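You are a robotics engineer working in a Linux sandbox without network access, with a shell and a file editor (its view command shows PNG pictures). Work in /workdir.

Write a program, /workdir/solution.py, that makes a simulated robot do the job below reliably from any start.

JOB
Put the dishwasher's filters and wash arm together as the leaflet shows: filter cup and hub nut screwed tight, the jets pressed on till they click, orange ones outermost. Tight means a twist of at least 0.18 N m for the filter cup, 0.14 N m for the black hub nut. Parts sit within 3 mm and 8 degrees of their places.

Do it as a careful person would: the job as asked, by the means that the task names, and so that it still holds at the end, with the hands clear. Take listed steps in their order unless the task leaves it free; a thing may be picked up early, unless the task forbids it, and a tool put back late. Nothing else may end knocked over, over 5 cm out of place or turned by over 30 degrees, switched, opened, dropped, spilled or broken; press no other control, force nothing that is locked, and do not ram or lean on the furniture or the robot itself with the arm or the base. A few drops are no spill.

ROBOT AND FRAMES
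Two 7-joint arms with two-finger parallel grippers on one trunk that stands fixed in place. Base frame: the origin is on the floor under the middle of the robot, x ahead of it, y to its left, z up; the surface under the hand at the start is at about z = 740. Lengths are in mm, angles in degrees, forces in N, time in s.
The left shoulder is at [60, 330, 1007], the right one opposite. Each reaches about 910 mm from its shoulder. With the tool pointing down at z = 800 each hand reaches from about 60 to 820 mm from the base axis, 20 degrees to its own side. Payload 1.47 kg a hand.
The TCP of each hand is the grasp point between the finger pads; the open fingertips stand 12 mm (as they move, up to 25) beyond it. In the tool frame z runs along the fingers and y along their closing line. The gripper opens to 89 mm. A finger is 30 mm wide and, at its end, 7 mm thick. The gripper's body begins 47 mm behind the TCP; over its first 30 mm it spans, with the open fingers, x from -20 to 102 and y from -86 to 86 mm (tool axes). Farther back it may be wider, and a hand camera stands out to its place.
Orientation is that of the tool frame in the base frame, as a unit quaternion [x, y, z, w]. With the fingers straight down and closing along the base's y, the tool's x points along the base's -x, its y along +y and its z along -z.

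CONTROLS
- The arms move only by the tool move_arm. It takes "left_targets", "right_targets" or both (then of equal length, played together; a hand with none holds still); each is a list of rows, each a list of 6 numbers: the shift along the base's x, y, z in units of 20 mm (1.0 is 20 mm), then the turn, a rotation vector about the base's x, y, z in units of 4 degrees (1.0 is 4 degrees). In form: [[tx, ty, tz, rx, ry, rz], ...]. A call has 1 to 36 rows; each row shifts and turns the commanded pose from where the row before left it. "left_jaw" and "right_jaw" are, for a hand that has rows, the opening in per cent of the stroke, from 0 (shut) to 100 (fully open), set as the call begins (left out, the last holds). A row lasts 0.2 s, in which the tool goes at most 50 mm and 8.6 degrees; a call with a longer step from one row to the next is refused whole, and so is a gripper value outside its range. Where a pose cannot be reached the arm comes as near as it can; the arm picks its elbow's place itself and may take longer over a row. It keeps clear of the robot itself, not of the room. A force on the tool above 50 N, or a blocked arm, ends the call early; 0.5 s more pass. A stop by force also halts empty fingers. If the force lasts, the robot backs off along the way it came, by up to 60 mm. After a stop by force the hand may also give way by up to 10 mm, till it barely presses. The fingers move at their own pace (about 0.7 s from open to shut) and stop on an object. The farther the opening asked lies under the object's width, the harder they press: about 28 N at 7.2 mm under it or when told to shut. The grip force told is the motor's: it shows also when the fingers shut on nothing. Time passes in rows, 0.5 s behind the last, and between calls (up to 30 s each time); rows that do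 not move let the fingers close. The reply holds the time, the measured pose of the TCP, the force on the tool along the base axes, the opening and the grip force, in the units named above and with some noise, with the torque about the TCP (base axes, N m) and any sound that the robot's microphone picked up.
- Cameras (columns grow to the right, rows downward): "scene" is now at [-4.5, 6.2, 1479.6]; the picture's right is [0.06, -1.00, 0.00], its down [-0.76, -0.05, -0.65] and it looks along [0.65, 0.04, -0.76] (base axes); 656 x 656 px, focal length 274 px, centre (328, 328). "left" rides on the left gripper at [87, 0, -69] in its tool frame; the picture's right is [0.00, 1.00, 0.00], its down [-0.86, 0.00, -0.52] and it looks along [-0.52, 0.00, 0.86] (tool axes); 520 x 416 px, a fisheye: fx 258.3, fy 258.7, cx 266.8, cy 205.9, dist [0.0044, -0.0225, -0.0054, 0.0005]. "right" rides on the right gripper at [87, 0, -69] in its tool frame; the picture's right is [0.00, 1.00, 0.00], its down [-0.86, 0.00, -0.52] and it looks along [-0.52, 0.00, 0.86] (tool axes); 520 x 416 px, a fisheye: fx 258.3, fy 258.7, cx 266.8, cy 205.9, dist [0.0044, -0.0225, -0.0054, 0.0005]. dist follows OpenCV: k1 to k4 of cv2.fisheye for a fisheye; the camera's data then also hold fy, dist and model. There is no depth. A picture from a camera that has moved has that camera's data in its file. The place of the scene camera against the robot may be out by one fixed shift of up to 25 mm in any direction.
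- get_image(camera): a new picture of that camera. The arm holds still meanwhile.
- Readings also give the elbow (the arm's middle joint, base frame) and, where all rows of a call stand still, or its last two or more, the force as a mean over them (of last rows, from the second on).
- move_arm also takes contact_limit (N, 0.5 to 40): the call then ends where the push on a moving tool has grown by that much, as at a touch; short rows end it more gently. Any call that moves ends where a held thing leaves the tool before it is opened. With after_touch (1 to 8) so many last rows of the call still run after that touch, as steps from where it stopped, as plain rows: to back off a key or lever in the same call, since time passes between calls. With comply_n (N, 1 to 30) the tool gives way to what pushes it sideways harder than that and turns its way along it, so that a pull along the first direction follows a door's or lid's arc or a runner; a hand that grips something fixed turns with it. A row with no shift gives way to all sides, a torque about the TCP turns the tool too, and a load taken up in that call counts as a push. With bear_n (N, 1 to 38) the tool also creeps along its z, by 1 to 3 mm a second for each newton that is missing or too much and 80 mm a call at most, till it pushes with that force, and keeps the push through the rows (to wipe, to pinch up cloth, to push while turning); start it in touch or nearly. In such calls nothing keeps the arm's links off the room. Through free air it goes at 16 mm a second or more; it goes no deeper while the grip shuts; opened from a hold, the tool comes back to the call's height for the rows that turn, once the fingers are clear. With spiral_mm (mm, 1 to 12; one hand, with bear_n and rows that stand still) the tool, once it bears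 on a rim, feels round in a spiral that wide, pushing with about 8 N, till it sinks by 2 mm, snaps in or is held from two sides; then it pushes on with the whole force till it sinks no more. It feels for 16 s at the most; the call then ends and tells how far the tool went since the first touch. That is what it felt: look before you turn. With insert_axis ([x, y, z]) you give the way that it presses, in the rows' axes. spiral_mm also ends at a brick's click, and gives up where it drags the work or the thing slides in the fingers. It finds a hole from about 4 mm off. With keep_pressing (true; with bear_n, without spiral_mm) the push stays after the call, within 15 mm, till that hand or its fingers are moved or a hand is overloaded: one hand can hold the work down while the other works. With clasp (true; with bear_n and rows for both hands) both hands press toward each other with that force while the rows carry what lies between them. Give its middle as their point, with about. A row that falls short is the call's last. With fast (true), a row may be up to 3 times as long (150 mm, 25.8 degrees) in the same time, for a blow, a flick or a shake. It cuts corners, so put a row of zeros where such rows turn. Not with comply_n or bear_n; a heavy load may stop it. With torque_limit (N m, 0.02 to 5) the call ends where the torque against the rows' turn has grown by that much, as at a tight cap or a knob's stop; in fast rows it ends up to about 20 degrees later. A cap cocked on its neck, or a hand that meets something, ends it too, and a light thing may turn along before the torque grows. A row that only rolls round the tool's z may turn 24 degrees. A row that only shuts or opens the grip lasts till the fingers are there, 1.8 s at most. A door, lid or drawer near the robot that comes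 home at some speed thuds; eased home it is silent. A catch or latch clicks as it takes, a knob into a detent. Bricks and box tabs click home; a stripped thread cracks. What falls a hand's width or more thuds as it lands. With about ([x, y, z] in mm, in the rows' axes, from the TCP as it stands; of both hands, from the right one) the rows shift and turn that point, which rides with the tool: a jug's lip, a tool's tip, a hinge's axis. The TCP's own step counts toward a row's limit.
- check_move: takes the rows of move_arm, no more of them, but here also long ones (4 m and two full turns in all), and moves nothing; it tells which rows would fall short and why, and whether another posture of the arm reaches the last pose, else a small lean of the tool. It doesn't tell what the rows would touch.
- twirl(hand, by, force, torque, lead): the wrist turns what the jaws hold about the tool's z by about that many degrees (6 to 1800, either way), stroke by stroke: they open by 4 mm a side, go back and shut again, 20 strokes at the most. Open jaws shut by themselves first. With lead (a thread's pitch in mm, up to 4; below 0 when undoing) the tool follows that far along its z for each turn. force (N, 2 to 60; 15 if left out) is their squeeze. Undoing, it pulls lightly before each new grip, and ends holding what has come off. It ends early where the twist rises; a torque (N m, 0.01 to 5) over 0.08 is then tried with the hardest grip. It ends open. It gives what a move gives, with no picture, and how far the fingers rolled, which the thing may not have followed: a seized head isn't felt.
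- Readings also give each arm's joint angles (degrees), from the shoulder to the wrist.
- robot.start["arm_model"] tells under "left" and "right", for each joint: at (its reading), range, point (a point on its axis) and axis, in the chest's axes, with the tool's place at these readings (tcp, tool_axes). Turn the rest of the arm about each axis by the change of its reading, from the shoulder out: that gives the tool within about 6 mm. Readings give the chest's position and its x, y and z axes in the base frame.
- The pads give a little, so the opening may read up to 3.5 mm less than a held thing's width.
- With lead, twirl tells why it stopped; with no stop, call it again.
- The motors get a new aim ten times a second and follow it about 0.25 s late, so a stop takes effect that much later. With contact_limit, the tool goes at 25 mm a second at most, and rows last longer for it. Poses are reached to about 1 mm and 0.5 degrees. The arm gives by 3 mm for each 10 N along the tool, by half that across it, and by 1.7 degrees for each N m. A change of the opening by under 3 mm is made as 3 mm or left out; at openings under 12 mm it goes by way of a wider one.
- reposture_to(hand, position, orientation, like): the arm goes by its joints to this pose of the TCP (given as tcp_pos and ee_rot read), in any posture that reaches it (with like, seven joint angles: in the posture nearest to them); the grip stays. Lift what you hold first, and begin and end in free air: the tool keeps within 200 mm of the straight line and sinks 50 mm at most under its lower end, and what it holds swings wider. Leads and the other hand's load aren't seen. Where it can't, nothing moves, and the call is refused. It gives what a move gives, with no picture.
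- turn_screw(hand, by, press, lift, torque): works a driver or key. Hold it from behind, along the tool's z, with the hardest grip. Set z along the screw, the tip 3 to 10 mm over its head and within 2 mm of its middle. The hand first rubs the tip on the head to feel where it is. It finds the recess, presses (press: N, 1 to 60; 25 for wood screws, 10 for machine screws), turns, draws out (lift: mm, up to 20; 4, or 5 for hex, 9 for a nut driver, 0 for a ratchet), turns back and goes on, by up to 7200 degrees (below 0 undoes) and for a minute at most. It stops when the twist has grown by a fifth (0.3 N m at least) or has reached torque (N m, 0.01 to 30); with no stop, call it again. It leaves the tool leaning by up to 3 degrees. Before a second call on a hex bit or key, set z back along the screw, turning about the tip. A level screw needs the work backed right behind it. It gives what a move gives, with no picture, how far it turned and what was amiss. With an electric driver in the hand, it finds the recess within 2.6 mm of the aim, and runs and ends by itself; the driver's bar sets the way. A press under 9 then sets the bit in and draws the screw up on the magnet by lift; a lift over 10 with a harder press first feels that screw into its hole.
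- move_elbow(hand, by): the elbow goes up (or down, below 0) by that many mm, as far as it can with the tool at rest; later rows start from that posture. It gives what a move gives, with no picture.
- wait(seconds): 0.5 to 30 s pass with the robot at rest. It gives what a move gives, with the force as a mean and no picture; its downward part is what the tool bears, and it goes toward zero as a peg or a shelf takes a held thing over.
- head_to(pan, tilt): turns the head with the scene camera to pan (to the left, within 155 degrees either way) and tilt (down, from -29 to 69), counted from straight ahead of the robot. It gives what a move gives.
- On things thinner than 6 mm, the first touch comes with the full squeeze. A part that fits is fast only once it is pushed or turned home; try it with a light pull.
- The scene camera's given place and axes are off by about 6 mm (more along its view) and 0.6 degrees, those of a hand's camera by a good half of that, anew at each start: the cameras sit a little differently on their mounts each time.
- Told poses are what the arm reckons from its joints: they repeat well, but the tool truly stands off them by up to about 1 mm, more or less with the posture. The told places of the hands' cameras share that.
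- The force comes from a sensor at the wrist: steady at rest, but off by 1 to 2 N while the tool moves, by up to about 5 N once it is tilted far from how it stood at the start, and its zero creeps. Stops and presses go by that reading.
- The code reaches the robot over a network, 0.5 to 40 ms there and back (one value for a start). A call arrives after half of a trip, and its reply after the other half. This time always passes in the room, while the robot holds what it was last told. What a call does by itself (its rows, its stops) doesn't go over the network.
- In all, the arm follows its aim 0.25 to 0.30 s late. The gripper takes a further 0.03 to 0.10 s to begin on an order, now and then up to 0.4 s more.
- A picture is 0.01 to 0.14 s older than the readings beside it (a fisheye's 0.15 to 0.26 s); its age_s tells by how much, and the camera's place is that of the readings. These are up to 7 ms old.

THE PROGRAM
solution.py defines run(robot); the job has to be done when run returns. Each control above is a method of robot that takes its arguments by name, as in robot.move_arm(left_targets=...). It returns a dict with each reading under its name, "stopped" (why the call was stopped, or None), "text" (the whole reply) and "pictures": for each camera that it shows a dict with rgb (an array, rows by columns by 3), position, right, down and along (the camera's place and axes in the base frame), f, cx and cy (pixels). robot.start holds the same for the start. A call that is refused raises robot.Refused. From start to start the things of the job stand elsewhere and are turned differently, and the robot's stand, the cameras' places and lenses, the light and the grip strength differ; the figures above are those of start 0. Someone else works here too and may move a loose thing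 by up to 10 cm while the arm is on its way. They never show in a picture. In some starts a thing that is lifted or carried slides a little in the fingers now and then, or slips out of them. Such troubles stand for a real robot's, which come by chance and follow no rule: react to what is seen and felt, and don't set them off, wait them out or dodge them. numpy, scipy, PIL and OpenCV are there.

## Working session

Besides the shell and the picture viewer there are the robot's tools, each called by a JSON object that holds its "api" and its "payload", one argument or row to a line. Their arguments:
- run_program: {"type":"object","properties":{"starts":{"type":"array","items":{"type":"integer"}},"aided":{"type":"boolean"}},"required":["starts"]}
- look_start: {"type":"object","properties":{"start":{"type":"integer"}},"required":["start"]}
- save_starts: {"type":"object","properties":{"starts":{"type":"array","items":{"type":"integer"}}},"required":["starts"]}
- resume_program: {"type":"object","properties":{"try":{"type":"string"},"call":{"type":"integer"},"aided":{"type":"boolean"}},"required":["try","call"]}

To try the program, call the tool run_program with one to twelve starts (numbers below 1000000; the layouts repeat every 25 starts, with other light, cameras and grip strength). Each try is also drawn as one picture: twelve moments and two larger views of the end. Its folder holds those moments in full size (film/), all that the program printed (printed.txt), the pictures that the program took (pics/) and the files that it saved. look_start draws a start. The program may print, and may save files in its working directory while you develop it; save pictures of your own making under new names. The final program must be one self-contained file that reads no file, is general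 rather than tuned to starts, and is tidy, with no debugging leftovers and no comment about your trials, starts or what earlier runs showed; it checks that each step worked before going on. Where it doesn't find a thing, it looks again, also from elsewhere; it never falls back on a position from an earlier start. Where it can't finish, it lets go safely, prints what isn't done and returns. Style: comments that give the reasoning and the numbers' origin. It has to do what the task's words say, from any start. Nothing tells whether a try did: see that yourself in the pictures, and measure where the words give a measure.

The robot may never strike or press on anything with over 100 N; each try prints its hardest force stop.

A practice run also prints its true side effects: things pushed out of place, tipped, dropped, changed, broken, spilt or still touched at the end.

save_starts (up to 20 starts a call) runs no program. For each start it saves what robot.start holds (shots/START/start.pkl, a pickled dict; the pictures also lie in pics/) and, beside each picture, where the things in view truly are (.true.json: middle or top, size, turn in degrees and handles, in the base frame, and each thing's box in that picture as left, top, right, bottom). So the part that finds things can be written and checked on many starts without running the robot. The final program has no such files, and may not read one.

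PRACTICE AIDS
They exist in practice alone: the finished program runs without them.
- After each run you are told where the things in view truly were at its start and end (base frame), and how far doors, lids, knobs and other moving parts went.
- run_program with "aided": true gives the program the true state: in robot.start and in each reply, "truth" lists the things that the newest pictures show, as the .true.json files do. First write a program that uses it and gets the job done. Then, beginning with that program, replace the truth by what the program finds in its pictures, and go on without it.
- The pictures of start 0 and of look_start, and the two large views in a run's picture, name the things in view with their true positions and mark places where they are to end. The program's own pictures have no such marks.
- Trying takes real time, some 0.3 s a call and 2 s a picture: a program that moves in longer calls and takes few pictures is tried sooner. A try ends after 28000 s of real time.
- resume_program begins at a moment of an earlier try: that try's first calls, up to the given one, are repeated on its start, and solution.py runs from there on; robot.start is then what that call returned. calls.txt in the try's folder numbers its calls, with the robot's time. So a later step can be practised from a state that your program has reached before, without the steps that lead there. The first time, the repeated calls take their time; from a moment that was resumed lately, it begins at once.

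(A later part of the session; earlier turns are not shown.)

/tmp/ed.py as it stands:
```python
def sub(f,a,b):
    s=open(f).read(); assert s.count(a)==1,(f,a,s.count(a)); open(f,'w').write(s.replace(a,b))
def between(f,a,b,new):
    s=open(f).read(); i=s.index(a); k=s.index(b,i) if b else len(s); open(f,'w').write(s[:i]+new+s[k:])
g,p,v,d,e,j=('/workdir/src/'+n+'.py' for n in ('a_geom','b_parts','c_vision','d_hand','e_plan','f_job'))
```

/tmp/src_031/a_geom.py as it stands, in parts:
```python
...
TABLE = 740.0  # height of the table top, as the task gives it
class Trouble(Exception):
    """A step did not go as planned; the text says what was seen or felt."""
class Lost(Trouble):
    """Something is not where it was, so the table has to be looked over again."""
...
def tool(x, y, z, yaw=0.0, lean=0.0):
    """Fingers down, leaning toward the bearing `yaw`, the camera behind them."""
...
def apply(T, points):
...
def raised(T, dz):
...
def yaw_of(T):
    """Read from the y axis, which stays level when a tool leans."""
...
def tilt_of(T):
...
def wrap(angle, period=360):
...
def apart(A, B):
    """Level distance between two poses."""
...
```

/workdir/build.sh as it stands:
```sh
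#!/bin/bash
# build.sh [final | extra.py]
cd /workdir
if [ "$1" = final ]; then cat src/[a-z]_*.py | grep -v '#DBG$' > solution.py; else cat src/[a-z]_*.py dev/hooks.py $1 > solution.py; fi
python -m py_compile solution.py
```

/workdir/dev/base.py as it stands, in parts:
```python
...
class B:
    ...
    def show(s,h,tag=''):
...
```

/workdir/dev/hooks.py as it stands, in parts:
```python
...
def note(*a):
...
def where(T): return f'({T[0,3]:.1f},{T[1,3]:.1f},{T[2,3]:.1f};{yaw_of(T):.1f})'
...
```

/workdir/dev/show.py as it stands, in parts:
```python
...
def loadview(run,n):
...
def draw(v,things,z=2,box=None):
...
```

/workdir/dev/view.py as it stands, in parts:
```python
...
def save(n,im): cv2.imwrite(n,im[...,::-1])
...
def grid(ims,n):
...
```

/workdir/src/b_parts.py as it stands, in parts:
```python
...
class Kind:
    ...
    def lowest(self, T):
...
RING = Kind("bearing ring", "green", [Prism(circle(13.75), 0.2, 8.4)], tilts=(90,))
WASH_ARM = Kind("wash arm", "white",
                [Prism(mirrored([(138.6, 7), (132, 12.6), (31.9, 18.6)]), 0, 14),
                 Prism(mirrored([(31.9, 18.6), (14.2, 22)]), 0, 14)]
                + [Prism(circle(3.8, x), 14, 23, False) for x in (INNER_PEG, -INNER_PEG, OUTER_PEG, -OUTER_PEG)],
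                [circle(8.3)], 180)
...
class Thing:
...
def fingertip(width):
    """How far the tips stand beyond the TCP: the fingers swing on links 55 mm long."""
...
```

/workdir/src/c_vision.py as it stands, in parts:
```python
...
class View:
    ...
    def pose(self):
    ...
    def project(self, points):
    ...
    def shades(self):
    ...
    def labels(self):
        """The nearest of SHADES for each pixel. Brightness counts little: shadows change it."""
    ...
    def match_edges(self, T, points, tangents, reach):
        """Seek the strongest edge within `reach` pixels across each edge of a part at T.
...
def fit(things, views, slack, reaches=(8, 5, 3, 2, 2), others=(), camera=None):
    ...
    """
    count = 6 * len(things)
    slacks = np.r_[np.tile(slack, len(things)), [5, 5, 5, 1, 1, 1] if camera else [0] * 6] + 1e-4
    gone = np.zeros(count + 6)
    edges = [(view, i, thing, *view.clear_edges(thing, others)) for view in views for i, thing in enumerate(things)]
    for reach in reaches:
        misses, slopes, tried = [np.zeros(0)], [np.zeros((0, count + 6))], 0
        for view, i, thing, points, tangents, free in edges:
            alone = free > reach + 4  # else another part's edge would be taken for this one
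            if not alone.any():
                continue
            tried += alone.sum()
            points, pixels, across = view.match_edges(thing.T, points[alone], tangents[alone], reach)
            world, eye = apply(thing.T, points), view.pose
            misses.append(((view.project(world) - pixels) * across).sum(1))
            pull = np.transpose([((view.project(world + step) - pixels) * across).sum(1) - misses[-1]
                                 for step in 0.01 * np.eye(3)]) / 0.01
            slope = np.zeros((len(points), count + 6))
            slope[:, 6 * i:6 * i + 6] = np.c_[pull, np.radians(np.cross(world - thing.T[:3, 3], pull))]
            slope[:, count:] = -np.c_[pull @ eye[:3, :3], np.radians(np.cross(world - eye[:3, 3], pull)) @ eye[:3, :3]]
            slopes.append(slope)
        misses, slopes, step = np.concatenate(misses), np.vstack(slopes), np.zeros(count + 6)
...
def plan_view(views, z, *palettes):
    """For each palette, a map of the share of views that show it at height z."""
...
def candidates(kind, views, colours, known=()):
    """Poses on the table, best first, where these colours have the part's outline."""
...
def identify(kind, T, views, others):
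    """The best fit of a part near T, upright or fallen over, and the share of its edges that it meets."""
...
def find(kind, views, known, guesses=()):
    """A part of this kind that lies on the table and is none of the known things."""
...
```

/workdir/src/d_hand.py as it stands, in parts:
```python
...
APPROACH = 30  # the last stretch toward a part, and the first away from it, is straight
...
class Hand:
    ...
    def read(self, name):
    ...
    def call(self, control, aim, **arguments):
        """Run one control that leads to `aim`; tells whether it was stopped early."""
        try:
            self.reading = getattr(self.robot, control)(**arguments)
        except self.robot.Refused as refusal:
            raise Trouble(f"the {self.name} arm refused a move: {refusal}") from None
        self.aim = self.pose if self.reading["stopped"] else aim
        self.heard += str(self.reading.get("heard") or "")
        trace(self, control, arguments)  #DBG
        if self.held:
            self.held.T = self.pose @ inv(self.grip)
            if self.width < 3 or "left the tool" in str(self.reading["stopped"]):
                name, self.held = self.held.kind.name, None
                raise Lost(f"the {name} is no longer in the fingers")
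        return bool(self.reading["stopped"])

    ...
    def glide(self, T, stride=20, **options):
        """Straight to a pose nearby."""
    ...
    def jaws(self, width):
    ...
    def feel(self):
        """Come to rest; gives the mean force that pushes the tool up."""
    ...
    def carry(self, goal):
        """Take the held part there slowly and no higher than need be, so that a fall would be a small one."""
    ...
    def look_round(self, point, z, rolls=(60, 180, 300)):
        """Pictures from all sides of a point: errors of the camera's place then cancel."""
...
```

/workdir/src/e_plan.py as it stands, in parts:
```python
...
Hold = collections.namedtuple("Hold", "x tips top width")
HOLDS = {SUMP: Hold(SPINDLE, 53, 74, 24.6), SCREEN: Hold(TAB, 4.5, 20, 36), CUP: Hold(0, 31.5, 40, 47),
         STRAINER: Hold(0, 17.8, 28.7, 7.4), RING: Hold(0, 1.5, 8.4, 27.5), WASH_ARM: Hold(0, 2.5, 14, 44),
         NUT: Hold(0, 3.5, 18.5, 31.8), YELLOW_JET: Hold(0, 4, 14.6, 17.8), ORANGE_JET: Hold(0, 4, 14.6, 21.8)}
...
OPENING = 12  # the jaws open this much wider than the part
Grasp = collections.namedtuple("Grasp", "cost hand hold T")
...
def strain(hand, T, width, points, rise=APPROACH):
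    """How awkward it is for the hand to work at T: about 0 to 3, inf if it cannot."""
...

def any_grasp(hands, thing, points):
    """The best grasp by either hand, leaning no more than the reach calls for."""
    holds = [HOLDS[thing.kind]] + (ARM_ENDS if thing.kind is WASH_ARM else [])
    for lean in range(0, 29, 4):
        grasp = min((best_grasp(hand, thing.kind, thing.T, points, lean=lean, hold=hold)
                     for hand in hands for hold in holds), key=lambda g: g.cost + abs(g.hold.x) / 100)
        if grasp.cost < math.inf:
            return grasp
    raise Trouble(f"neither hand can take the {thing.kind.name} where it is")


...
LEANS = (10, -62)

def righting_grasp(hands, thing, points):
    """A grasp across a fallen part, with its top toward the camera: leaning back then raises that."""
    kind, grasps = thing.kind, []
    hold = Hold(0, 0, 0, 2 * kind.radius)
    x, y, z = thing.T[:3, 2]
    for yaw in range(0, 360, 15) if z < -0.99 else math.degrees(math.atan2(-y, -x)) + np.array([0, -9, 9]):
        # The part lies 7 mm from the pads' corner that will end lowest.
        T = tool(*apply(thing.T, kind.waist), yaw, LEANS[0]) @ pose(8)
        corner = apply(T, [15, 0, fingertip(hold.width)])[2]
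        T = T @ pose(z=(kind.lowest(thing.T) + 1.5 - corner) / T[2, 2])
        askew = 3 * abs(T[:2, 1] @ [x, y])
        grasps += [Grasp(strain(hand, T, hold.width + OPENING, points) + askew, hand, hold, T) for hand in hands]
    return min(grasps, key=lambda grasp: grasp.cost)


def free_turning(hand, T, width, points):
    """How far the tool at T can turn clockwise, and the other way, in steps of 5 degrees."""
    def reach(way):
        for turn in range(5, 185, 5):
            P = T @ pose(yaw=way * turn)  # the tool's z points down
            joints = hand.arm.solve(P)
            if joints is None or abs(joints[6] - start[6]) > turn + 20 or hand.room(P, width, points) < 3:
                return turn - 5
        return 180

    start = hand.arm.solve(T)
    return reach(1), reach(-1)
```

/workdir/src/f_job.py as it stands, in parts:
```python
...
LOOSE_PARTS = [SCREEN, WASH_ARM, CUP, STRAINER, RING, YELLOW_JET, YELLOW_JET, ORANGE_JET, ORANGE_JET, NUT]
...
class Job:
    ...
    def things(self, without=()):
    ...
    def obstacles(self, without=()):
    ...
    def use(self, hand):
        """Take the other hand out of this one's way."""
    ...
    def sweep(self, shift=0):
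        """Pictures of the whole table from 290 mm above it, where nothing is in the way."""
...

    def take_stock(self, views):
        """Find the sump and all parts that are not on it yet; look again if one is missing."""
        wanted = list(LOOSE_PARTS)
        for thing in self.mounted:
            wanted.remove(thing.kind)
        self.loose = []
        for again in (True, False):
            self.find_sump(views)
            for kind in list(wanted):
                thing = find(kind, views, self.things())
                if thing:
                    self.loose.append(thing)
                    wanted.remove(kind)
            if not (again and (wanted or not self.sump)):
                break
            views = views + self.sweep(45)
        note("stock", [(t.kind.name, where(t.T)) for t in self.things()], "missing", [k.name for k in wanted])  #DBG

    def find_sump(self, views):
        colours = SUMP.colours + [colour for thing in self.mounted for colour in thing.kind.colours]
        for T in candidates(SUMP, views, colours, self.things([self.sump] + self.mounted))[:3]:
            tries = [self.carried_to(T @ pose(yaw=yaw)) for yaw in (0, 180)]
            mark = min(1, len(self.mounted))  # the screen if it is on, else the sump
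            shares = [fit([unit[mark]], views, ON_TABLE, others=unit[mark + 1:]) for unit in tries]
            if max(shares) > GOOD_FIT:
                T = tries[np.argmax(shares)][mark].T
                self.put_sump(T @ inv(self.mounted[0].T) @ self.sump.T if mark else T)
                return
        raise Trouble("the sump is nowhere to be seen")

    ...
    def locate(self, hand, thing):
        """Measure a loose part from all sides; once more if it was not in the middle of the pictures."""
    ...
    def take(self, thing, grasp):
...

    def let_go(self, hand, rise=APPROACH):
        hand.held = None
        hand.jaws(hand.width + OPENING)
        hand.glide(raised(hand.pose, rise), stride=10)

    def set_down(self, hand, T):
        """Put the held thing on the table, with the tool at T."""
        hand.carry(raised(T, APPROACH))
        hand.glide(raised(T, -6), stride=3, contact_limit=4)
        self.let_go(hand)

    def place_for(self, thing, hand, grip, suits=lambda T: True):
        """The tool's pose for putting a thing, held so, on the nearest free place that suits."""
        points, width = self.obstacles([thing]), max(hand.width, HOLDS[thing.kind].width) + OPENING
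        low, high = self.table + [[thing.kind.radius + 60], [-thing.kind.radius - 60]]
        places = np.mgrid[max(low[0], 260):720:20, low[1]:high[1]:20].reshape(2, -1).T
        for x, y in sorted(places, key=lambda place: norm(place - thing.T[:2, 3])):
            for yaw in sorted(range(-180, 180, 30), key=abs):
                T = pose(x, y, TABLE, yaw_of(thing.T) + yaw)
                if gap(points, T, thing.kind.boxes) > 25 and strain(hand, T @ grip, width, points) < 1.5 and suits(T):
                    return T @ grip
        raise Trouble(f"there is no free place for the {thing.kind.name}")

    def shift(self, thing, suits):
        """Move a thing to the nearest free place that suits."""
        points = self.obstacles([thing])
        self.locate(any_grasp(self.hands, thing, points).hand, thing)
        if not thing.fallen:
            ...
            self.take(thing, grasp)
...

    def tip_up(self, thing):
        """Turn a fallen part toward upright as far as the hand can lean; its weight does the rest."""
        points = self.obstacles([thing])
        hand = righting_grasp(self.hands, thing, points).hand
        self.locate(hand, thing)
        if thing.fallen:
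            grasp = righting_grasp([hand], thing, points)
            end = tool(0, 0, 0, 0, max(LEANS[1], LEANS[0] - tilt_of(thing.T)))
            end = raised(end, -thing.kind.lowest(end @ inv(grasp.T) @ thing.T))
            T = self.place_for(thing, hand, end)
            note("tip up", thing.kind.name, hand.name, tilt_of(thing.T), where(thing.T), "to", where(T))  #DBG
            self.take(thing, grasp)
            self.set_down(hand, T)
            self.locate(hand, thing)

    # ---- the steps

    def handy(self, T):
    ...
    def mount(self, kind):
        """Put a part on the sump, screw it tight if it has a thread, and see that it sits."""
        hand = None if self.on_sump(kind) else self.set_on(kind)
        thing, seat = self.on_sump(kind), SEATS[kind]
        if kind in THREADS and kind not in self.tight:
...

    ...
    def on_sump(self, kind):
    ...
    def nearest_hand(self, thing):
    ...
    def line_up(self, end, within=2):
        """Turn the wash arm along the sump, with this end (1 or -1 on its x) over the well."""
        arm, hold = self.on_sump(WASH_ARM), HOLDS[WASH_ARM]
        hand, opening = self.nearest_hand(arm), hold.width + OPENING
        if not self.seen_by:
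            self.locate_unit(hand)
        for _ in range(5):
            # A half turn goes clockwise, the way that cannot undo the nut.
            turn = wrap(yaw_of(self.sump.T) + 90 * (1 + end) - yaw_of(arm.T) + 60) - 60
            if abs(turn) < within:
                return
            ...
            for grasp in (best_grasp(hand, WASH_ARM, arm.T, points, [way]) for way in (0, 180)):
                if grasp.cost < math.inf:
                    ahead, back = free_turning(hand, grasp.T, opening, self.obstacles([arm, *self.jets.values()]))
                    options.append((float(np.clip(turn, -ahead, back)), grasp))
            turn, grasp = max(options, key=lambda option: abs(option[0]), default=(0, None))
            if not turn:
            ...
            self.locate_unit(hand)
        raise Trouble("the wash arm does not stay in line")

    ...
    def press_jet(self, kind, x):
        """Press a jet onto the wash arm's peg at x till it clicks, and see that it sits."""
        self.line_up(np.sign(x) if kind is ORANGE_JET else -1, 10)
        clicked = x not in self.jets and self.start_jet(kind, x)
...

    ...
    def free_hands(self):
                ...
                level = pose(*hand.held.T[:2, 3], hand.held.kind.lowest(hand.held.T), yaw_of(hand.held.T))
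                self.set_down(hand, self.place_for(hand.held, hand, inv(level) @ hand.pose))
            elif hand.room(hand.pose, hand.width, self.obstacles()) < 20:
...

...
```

View /tmp/a.png

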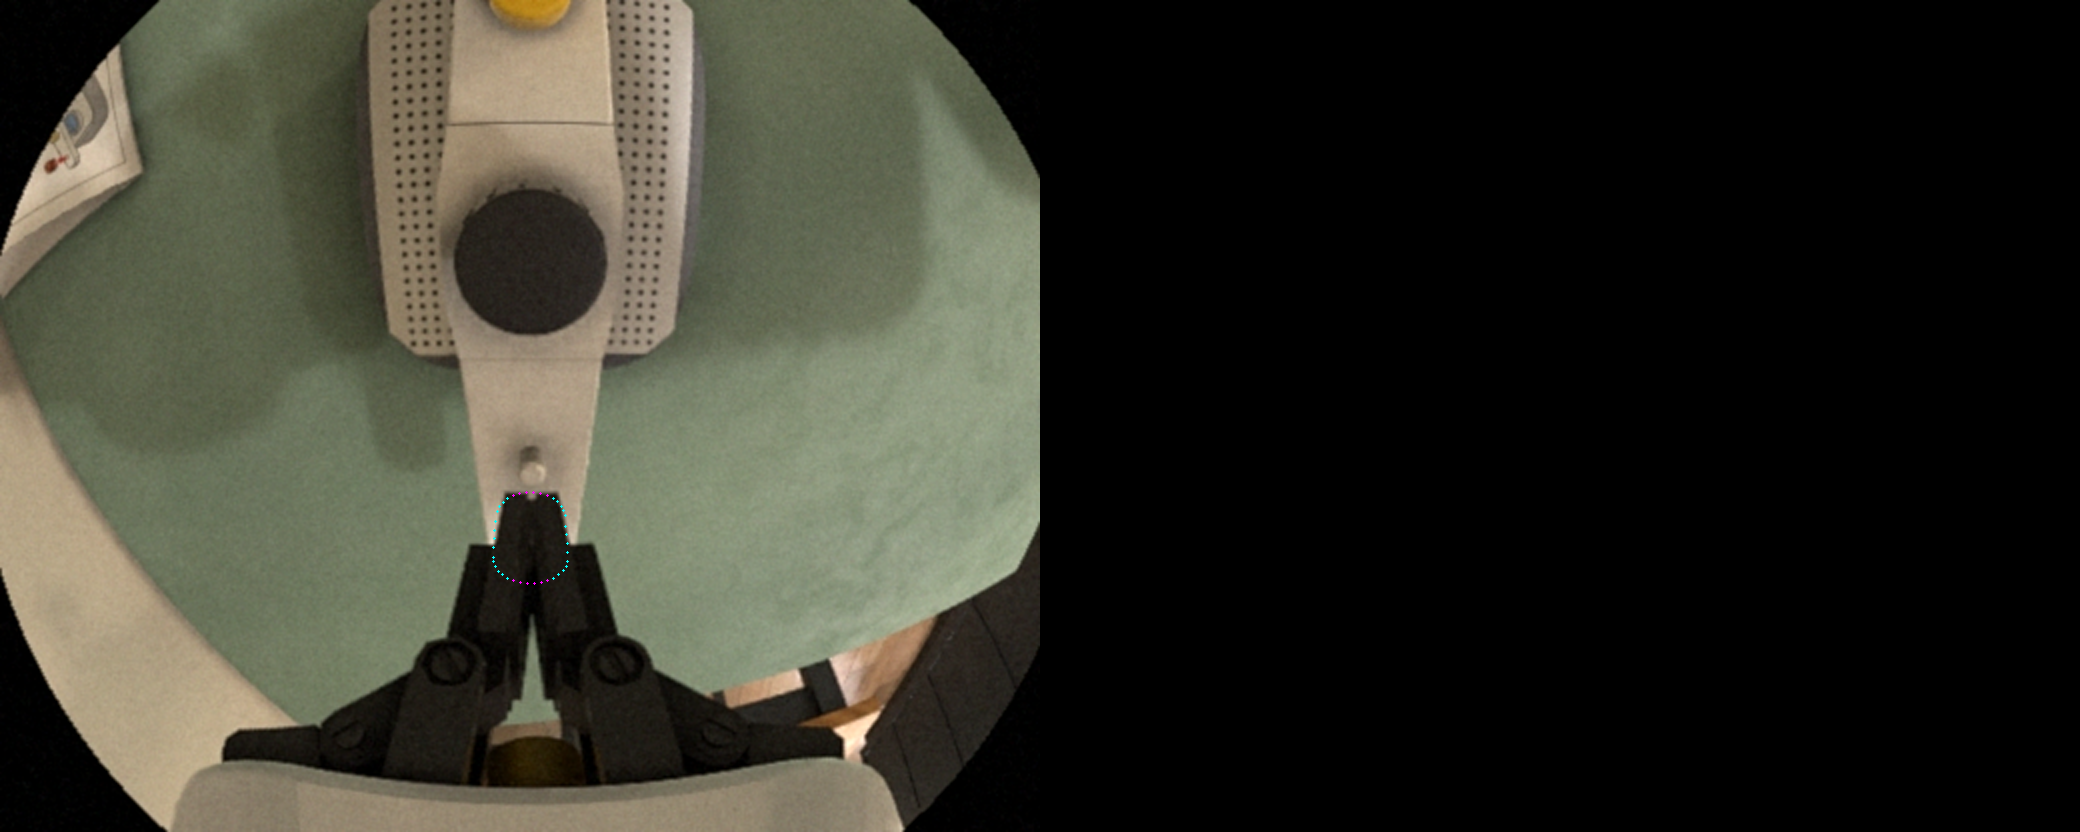

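```bash
cd /workdir; sed -n '/1201.3   taken/,/1213.2/p' runs/035_start0/trace.txt | grep -o "w[0-9.]* .*" | tr -d '\n'; echo; sed -n '/500.7   taken bearing/,/TROUBLE/p' runs/035_start14/trace.txt | grep -o "w[0-9][0-9.]* " | tr -d '\n'; echo; sed -n '/shift sump/,/TROUBLE/p' runs/035_start3/trace.txt | grep -v repo | cut -c1-190 | head -20; grep -n "pic" runs/035_start3/trace.txt | awk -F'pic' '{print $2}' | tail -1; sed -n '/TROUBLE the sump/,/stock/p' runs/035_start3/trace.txt | grep pic | sed -n '1p;$p'
```

```text
w jet width 17.60 off [ 0.52 -0.    0.25]w17.6  w17.6  w17.6  w17.6  w6.4  w6.4  w6.4  w6.4  w6.4  w6.4  
w27.3 w27.3 w27.3 w27.3 w27.3 w27.3 w27.3 w27.3 w26.9 w0.0 
 190.6 shift sump right (710.6,-31.1,739.7;-77.8) to (594.7,-13.5,818.2;-47.8) lean 0.00
 193.6   > r move [[0.0, 0.0, 0.0, 0.0, 0.0, 0.0], 41.21621621621622] (695.2,-54.4,879.3;83.5) e[-0.4, -0.4, 0.3] F[0.0, 0.0, -0.1] T[0.01, -0.01, -0.01] w36.3  
 201.8   > r move [5, [0.0, 0.0, -30.0, 0.0, 0.0, 0.0]] (713.8,-45.7,818.1;-78.0) e[-0.0, 0.1, 0.2] F[0.2, 0.1, 0.4] T[-0.02, 0.02, 0.01] w36.3  
 202.8   > r wait [0.5] (713.6,-45.7,817.6;-78.0) e[-0.2, 0.1, -0.3] F[0.2, 0.1, 0.2] T[-0.01, 0.02, 0.01] w36.3  
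         pic 44
 202.8   measure sump 1 0.79 (710.6,-31.5,739.7;-78.0) change [-0.07 -0.32  0.    0.   -0.   -0.14]
 203.8   > r move [[0.0, 0.0, 0.0, 0.0, 0.0, 0.0], 0.0] (713.6,-45.7,817.6;-78.0) e[-0.2, 0.1, -0.3] F[0.9, 0.6, -0.2] T[0.0, -0.05, 0.04] w26.0  
 204.8   > r wait [0.5] (713.6,-45.7,817.6;-78.0) e[-0.2, 0.1, -0.3] F[-0.6, 0.1, 0.0] T[0.09, -0.42, -0.02] w26.0  
 204.8   taken sump width 26.00 off [-0.14  0.   -0.26]
 207.0   > r move [[-0.2, 0.1, 29.7, 0.0, 0.0, -0.2]] (713.8,-45.4,848.1;-77.9) e[0.2, 0.3, 0.5] F[0.3, 0.0, -13.4] T[-0.04, 0.03, 0.0] w26.0  
 216.4   carried 21 top 848.21
 218.4   > r move [4, [0.0, 0.0, -35.8, -0.0, -0.0, -0.0]] (594.5,-13.0,833.2;-47.8) e[0.0, 0.0, 0.0] F[0.0, 0.2, -12.5] T[-0.07, -0.04, 0.01] w26.0 stopped in row 8 (right hand): the force 
 220.1   > r move [[0.0, 0.0, 0.0, 0.0, 0.0, 0.0], 42.792792792792795] (594.9,-14.1,832.4;-47.8) e[0.4, -1.1, -0.8] F[0.0, -0.1, 0.1] T[0.01, 0.0, 0.01] w37.6  
 221.4   > r move [[0.4, -1.1, 29.2, 0.0, 0.0, 0.0]] (594.6,-14.3,861.9;-47.8) e[-0.3, -0.2, -0.5] F[0.5, -0.2, 0.2] T[0.04, 0.06, 0.0] w37.6  
 221.4 CHECKPOINT 2
 222.4   > r move [[0.0, 0.0, 0.0, 0.0, 0.0, 0.0], 55.85585585585586] (594.6,-14.5,861.7;-47.8) e[-0.3, -0.4, -0.7] F[0.1, -0.2, -0.1] T[0.04, 0.01, 0.0] w49.6  
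 223.9   > r move [[-0.3, -0.4, 44.3, 0.0, 0.0, 0.0]] (594.1,-15.0,906.1;-47.8) e[-0.5, -0.5, -0.6] F[0.4, -0.1, 0.1] T[0.01, 0.05, 0.01] w49.6  
 223.9 fetch screen left turn 180
 230.3   > l wait [0.5] (584.7,-2.3,899.9;27.7) e[0.2, -0.2, -0.1] F[0.3, -0.1, -0.2] T[0.02, 0.06, 0.01] w88.8  
         pic 45
 464
         pic 48
         pic 95
```

```bash
cd /workdir; cat > /tmp/s.py <<'E'
__name__='x'
exec(open('/workdir/dev/show.py').read())
vs=[loadview('035_start3',n) for n in range(48,72)]
C=candidates(RING,vs,RING.colours)
print([T[:2,3] for T in C[:6]])
T=pose(525,118,740)
s,th=identify(RING,T,vs,[]); print(s,th.T[:3,3],tilt_of(th.T))
own,bare=plan_view(vs,748,RING.colours,['table'])
i,j=int((525-90)/3),int((118+800)/3); print((own[i-7:i+8,j-7:j+8]*9.9).astype(int))
near=sorted(vs,key=lambda v:norm((v.pose-T)[:3,3]))[:8]
ims=[]
for v in near:
    u=v.project(np.array([[525,118,744.]]))[0].astype(int); r=25
    if min(u)<r: continue
    im=draw(v,[],5,(u[0]-r,u[1]-r,u[0]+r,u[1]+r)); lab=cv2.resize(v.labels[u[1]-r:u[1]+r,u[0]-r:u[0]+r].astype('u1'),None,fx=5,fy=5,interpolation=0)
    pal=np.array([[0,90,0],[0,60,0],[0,0,0],[128]*3,[255]*3,[0,0,255],[0,255,0],[255,255,0],[255,128,0]],'u1')
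    ims.append(np.vstack([im,pal[lab]])); print(v.camera.table.round(2), (v.shades()-v.camera.table)[u[1]-4:u[1]+5,u[0]-4:u[0]+5].reshape(-1,3).mean(0).round(2))
save('/tmp/a.png',grid(ims[:5],5))
E
python /tmp/s.py
```

```text
[array([525., 118.])]
0.4166666666666667 [529.62 115.34 753.07] 86.06133351840826
[[0 0 0 0 0 0 0 0 0 0 0 0 0 0 0]
 [0 0 0 0 0 0 0 1 0 0 0 0 0 0 0]
 [0 0 0 0 1 1 2 4 3 1 0 0 0 0 0]
 [0 0 0 1 3 8 8 8 8 6 2 0 0 0 0]
 [0 0 1 4 8 8 9 9 9 9 7 0 0 0 0]
 [0 1 3 8 9 9 9 9 9 9 8 4 0 0 0]
 [0 0 5 9 9 9 5 5 9 9 9 8 1 0 0]
 [0 1 6 9 9 7 2 2 5 9 9 8 1 0 0]
 [0 0 4 9 9 7 6 3 9 9 8 8 1 0 0]
 [0 0 2 9 9 8 8 9 9 9 8 5 1 0 0]
 [0 0 0 7 9 9 8 8 8 8 8 2 0 0 0]
 [0 0 0 0 7 8 8 8 8 8 2 1 0 0 0]
 [0 0 0 0 0 0 5 4 2 1 1 0 0 0 0]
 [0 0 0 0 0 0 0 0 0 0 0 0 0 0 0]
 [0 0 0 0 0 0 0 0 0 0 0 0 0 0 0]]
[-0.11 -0.23  4.63] [-0.27 -0.26 -1.57]
[-0.11 -0.23  4.63] [-0.35 -0.14 -0.99]
[-0.11 -0.23  4.63] [-0.27 -0.1  -1.08]
[-0.11 -0.23  4.63] [-0.39 -0.32 -1.37]
[-0.11 -0.23  4.63] [-0.43 -0.38 -1.4 ]
[-0.07 -0.23  4.63] [-0.34 -0.12 -0.76]
[-0.11 -0.23  4.63] [-0.39 -0.2  -0.89]
```

View /tmp/a.png

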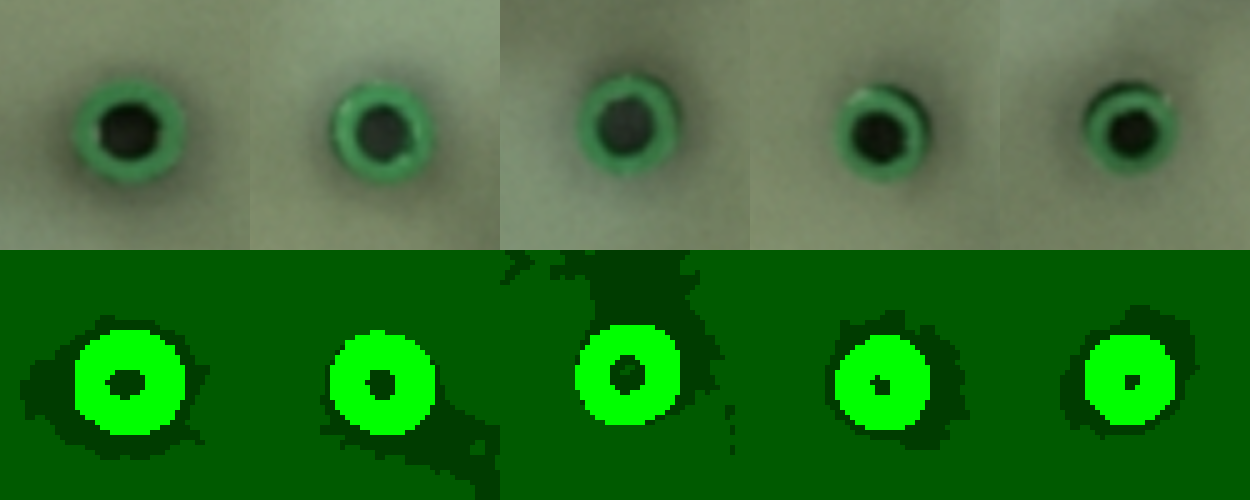

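```bash
cd /workdir; cat > /tmp/e.py <<'E'
exec(open('/tmp/ed.py').read())
sub(v,'''            alone = free > reach + 4  # else another part's edge would be taken for this one
            if not alone.any():
                continue
            tried += alone.sum()
            points, pixels, across = view.match_edges(thing.T, points[alone], tangents[alone], reach)
''','''            # Farther than a third of its radius, a small part's bore would be taken for its outline.
            near = min(reach, max(2, round(thing.kind.radius / 3 * view.lens["f"] / norm((view.pose - thing.T)[:3, 3]))))
            alone = free > near + 4  # else another part's edge would be taken for this one
            if not alone.any():
                continue
            tried += alone.sum()
            points, pixels, across = view.match_edges(thing.T, points[alone], tangents[alone], near)
''')
between(e,'def righting_grasp(','def free_turning(','''def fallen_grasp(hands, thing, points):
    """The best grasp of a fallen part, and the lean at which to set it down again.

    With its top toward the camera, leaning back raises that. Any other grasp only serves to get it clear.
    """
    kind, options = thing.kind, []
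    x, y, z = thing.T[:3, 2]
    ahead = math.degrees(math.atan2(-y, -x))
    turns = range(0, 360, 15) if z < -0.99 else (0, -9, 9, 180) + ((90, -90) if abs(z) < 0.15 else ())
    for turn, lean in itertools.product(turns, (LEANS[0], -10, -30)):
        T = tool(*apply(thing.T, kind.waist), ahead + turn, lean) @ pose(8)  # 7 mm from the pads' lowest corner
        hold = Hold(0, 0, 0, np.ptp(apply(inv(T) @ thing.T, kind.skin)[:, 1]))
        corner = apply(T, [np.sign(lean) * 15, 0, fingertip(hold.width)])[2]
        T = T @ pose(z=(kind.lowest(thing.T) + 1.5 - corner) / T[2, 2])
        rights = lean == LEANS[0] and (z < -0.99 or abs(turn) < 10)
        end = max(LEANS[1], lean - tilt_of(thing.T)) if rights else lean
        price = 3 * abs(T[:2, 1] @ [x, y]) + 6 * (not rights)
        options += [(Grasp(strain(hand, T, hold.width + OPENING, points) + price, hand, hold, T), end) for hand in hands]
    return min(options, key=lambda option: option[0].cost)


''')
between(j,'    def take_stock(self, views):','    def find_sump(','''    def take_stock(self, views):
        """Find the sump and all parts that are not on it yet; look again if one is missing."""
        wanted = list(LOOSE_PARTS)
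        for thing in self.mounted:
            wanted.remove(thing.kind)
        self.loose = []
        for again in (True, False):
            self.find_sump(views)
            for search in (find, self.find_close):
                for kind in list(wanted):
                    thing = search(kind, views, self.things())
                    if thing:
                        self.loose.append(thing)
                        wanted.remove(kind)
            if not (again and wanted):
                break
            views = views + self.sweep(45)
        note("stock", [(t.kind.name, where(t.T), round(tilt_of(t.T))) for t in self.things()], "missing", [k.name for k in wanted])  #DBG

    def find_close(self, kind, views, known):
        """Take a close look at the patches of the part's colour."""
        for T in candidates(kind, views, kind.colours, known)[:2]:
            close = self.use(self.nearest_hand(Thing(kind, T))).look_round(T[:3, 3], TABLE + 130)
            thing = close and find(kind, close, known, [T])
            if thing:
                return thing
        return None

''')
between(j,'    def set_down(self, hand, T):','    def place_for(','''    def set_down(self, hand, T):
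        """Put the held thing on the table, with the tool at T."""
        thing = hand.held
        hand.carry(raised(T, APPROACH))
        hand.glide(raised(T, -6), stride=3, contact_limit=4 + abs(hand.feel()))  # till its weight is off the hand
        self.let_go(hand)
        thing.T = T @ inv(hand.grip)

''')
sub(j,'''    def place_for(self, thing, hand, grip, suits=lambda T: True):''','''    def roomy(self, T):
        """Whether the gripper's body, which reaches 135 mm from its axis, could turn freely at T."""
        points = self.obstacles(self.loose)
        return norm(points[points[:, 2] > TABLE + 50, :2] - T[:2, 3], axis=1).min() > 140

    def place_for(self, thing, hand, grip, suits):''')
between(j,'    def tip_up(self, thing):','    # ---- the steps','''    def tip_up(self, thing):
        """Turn a fallen part toward upright as far as the hand can lean; its weight does the rest."""
        points = self.obstacles([thing])
        grasp, _ = fallen_grasp(self.hands, thing, points)
        hand = grasp.hand if grasp.cost < math.inf else self.nearest_hand(thing)
        self.locate(hand, thing)
        if thing.fallen:
            grasp, lean = fallen_grasp([hand], thing, points)
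            end = tool(0, 0, 0, 0, lean)
            end = raised(end, -thing.kind.lowest(end @ inv(grasp.T) @ thing.T))
            T = self.place_for(thing, hand, end, self.roomy)
            note("tip up", thing.kind.name, hand.name, tilt_of(thing.T), where(thing.T), "lean", lean, "to", where(T))  #DBG
            self.take(thing, grasp)
            self.set_down(hand, T)
            self.locate(hand, thing)

''')
sub(j,'inv(level) @ hand.pose))','inv(level) @ hand.pose, self.roomy))')
E
python /tmp/e.py; ./build.sh; python /tmp/s.py | head -2; grep -n "def solve" -A3 src/d_hand.py | head -3
```

```text
[array([525., 118.])]
0.8611111111111112 [525.69 117.11 740.01] 0.0
53:    def solve(self, T):
54-        """Joints for this pose with the elbow straight up, clear of walls; else None."""
55-        if self.stretch(apply(T, [0, 0, -250])) < 230 or self.stretch(T[:3, 3]) > 900:  # wrist and TCP
```

```bash
cd /workdir; cat > /tmp/e.py <<'E'
exec(open('/tmp/ed.py').read())
sub(e,'''        if grasp.cost < math.inf:
            return grasp
    raise Trouble(f"neither hand can take the {thing.kind.name} where it is")
''','''        if grasp.cost < math.inf:
            break
    return grasp
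''')
between(j,'    def shift(self, thing, suits):','    # ---- the steps','''    def any_grasp(self, thing, hands):
        """A grasp for moving the thing on the table, and the tool's pose in the frame of its new place."""
        points = self.obstacles([thing])
        if not thing.fallen:
            grasp = upright_grasp(hands, thing, points)
            return grasp, None if grasp.T is None else inv(thing.T) @ grasp.T
        grasp, lean = fallen_grasp(hands, thing, points)
        end = tool(0, 0, 0, 0, lean)
        return grasp, raised(end, -thing.kind.lowest(end @ inv(grasp.T) @ thing.T))

    def shift(self, thing, suits):
        """Move a thing to the nearest free place that suits.

        One that has fallen over is turned toward upright as far as the hand can lean; its weight does the rest.
        """
        grasp, _ = self.any_grasp(thing, self.hands)
        hand, fallen = grasp.hand if grasp.cost < math.inf else self.nearest_hand(thing), thing.fallen
        self.locate(hand, thing)
        if fallen and not thing.fallen:
            return
        grasp, grip = self.any_grasp(thing, [hand])
        if grasp.cost == math.inf:
            raise Trouble(f"the {thing.kind.name} cannot be taken where it is")
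        T = self.place_for(thing, hand, grip, self.roomy if thing.fallen else suits)
        note("shift", thing.kind.name, hand.name, tilt_of(thing.T), where(thing.T), "to", where(T), "leans", 180 - tilt_of(grasp.T), 180 - tilt_of(T))  #DBG
        self.take(thing, grasp)
        self.set_down(hand, T)
        self.locate(hand, thing)

    def uncover(self, kind):
        """Where the wash arm bars the way to a part of this kind, turn it aside and fetch that out."""
        arm = self.on_sump(WASH_ARM)
        for thing in [t for t in self.loose if arm and t.kind is kind and apart(t.T, arm.T) < 240]:
            if self.any_grasp(thing, self.hands)[0].cost == math.inf:
                x, y = (thing.T - arm.T)[:2, 3]
                self.turn_arm(math.degrees(math.atan2(y, x)) + 90, 180, 15)
                self.shift(thing, self.roomy)

''')
sub(e,'def any_grasp(hands, thing, points):','def upright_grasp(hands, thing, points):')
sub(j,'''            if thing.fallen:
                self.tip_up(thing)
            elif cost == math.inf:
                self.shift(thing, handy)
''','''            if thing.fallen or cost == math.inf:
                self.shift(thing, handy)
''')
sub(j,'''        """Put a part on the sump, screw it tight if it has a thread, and see that it sits."""
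''','''        """Put a part on the sump, screw it tight if it has a thread, and see that it sits."""
        self.uncover(kind)
''')
sub(j,'''        self.line_up(np.sign(x) if kind''','''        self.uncover(kind)
        self.line_up(np.sign(x) if kind''')
sub(j,'''        """Turn the wash arm along the sump, with this end (1 or -1 on its x) over the well."""
''','''        """Turn the wash arm along the sump, with this end (1 or -1 on its x) over the well."""
        self.turn_arm(yaw_of(self.sump.T) + 90 * (1 + end), 360, within)

    def turn_arm(self, yaw, period, within):
        """Turn the wash arm by its hub to this bearing, or to one a whole period from it."""
''')
sub(j,'''            turn = wrap(yaw_of(self.sump.T) + 90 * (1 + end) - yaw_of(arm.T) + 60) - 60
''','''            turn = wrap(yaw - yaw_of(arm.T) + period / 6, period) - period / 6
''')
sub(j,'raise Trouble("the wash arm does not stay in line")','raise Trouble("the wash arm does not stay as it is turned")')
sub(d,'''            if self.width < 3 or "left the tool" in str(self.reading["stopped"]):
                name, self.held = self.held.kind.name, None
                raise Lost(f"the {name} is no longer in the fingers")
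''','''            name = self.held.kind.name
            if self.width < 3 or "left the tool" in str(self.reading["stopped"]):
                self.held = None
                raise Lost(f"the {name} is no longer in the fingers")
            if self.width < before - 3:
                raise Lost(f"the fingers have closed further on the {name}")
''')
sub(d,'''        """Run one control that leads to `aim`; tells whether it was stopped early."""
''','''        """Run one control that leads to `aim`; tells whether it was stopped early."""
        before = self.width
''')
sub(j,'''        hand.jaws(hand.width + OPENING)
        hand.glide(raised(hand.pose, rise), stride=10)''','''        hand.jaws(max(hand.width, width) + OPENING)
        hand.glide(raised(hand.pose, rise), stride=10)''')
sub(j,'def let_go(self, hand, rise=APPROACH):','def let_go(self, hand, rise=APPROACH, width=0):')
sub(j,'''        self.let_go(hand)
        thing.T = T @ inv(hand.grip)''','''        self.let_go(hand, width=HOLDS[thing.kind].width)
        thing.T = T @ inv(hand.grip)''')
E
python /tmp/e.py; ./build.sh; python -c "import solution"; grep -n "tip_up\|righting_grasp" src/*.py
```

```text
(no output)
```

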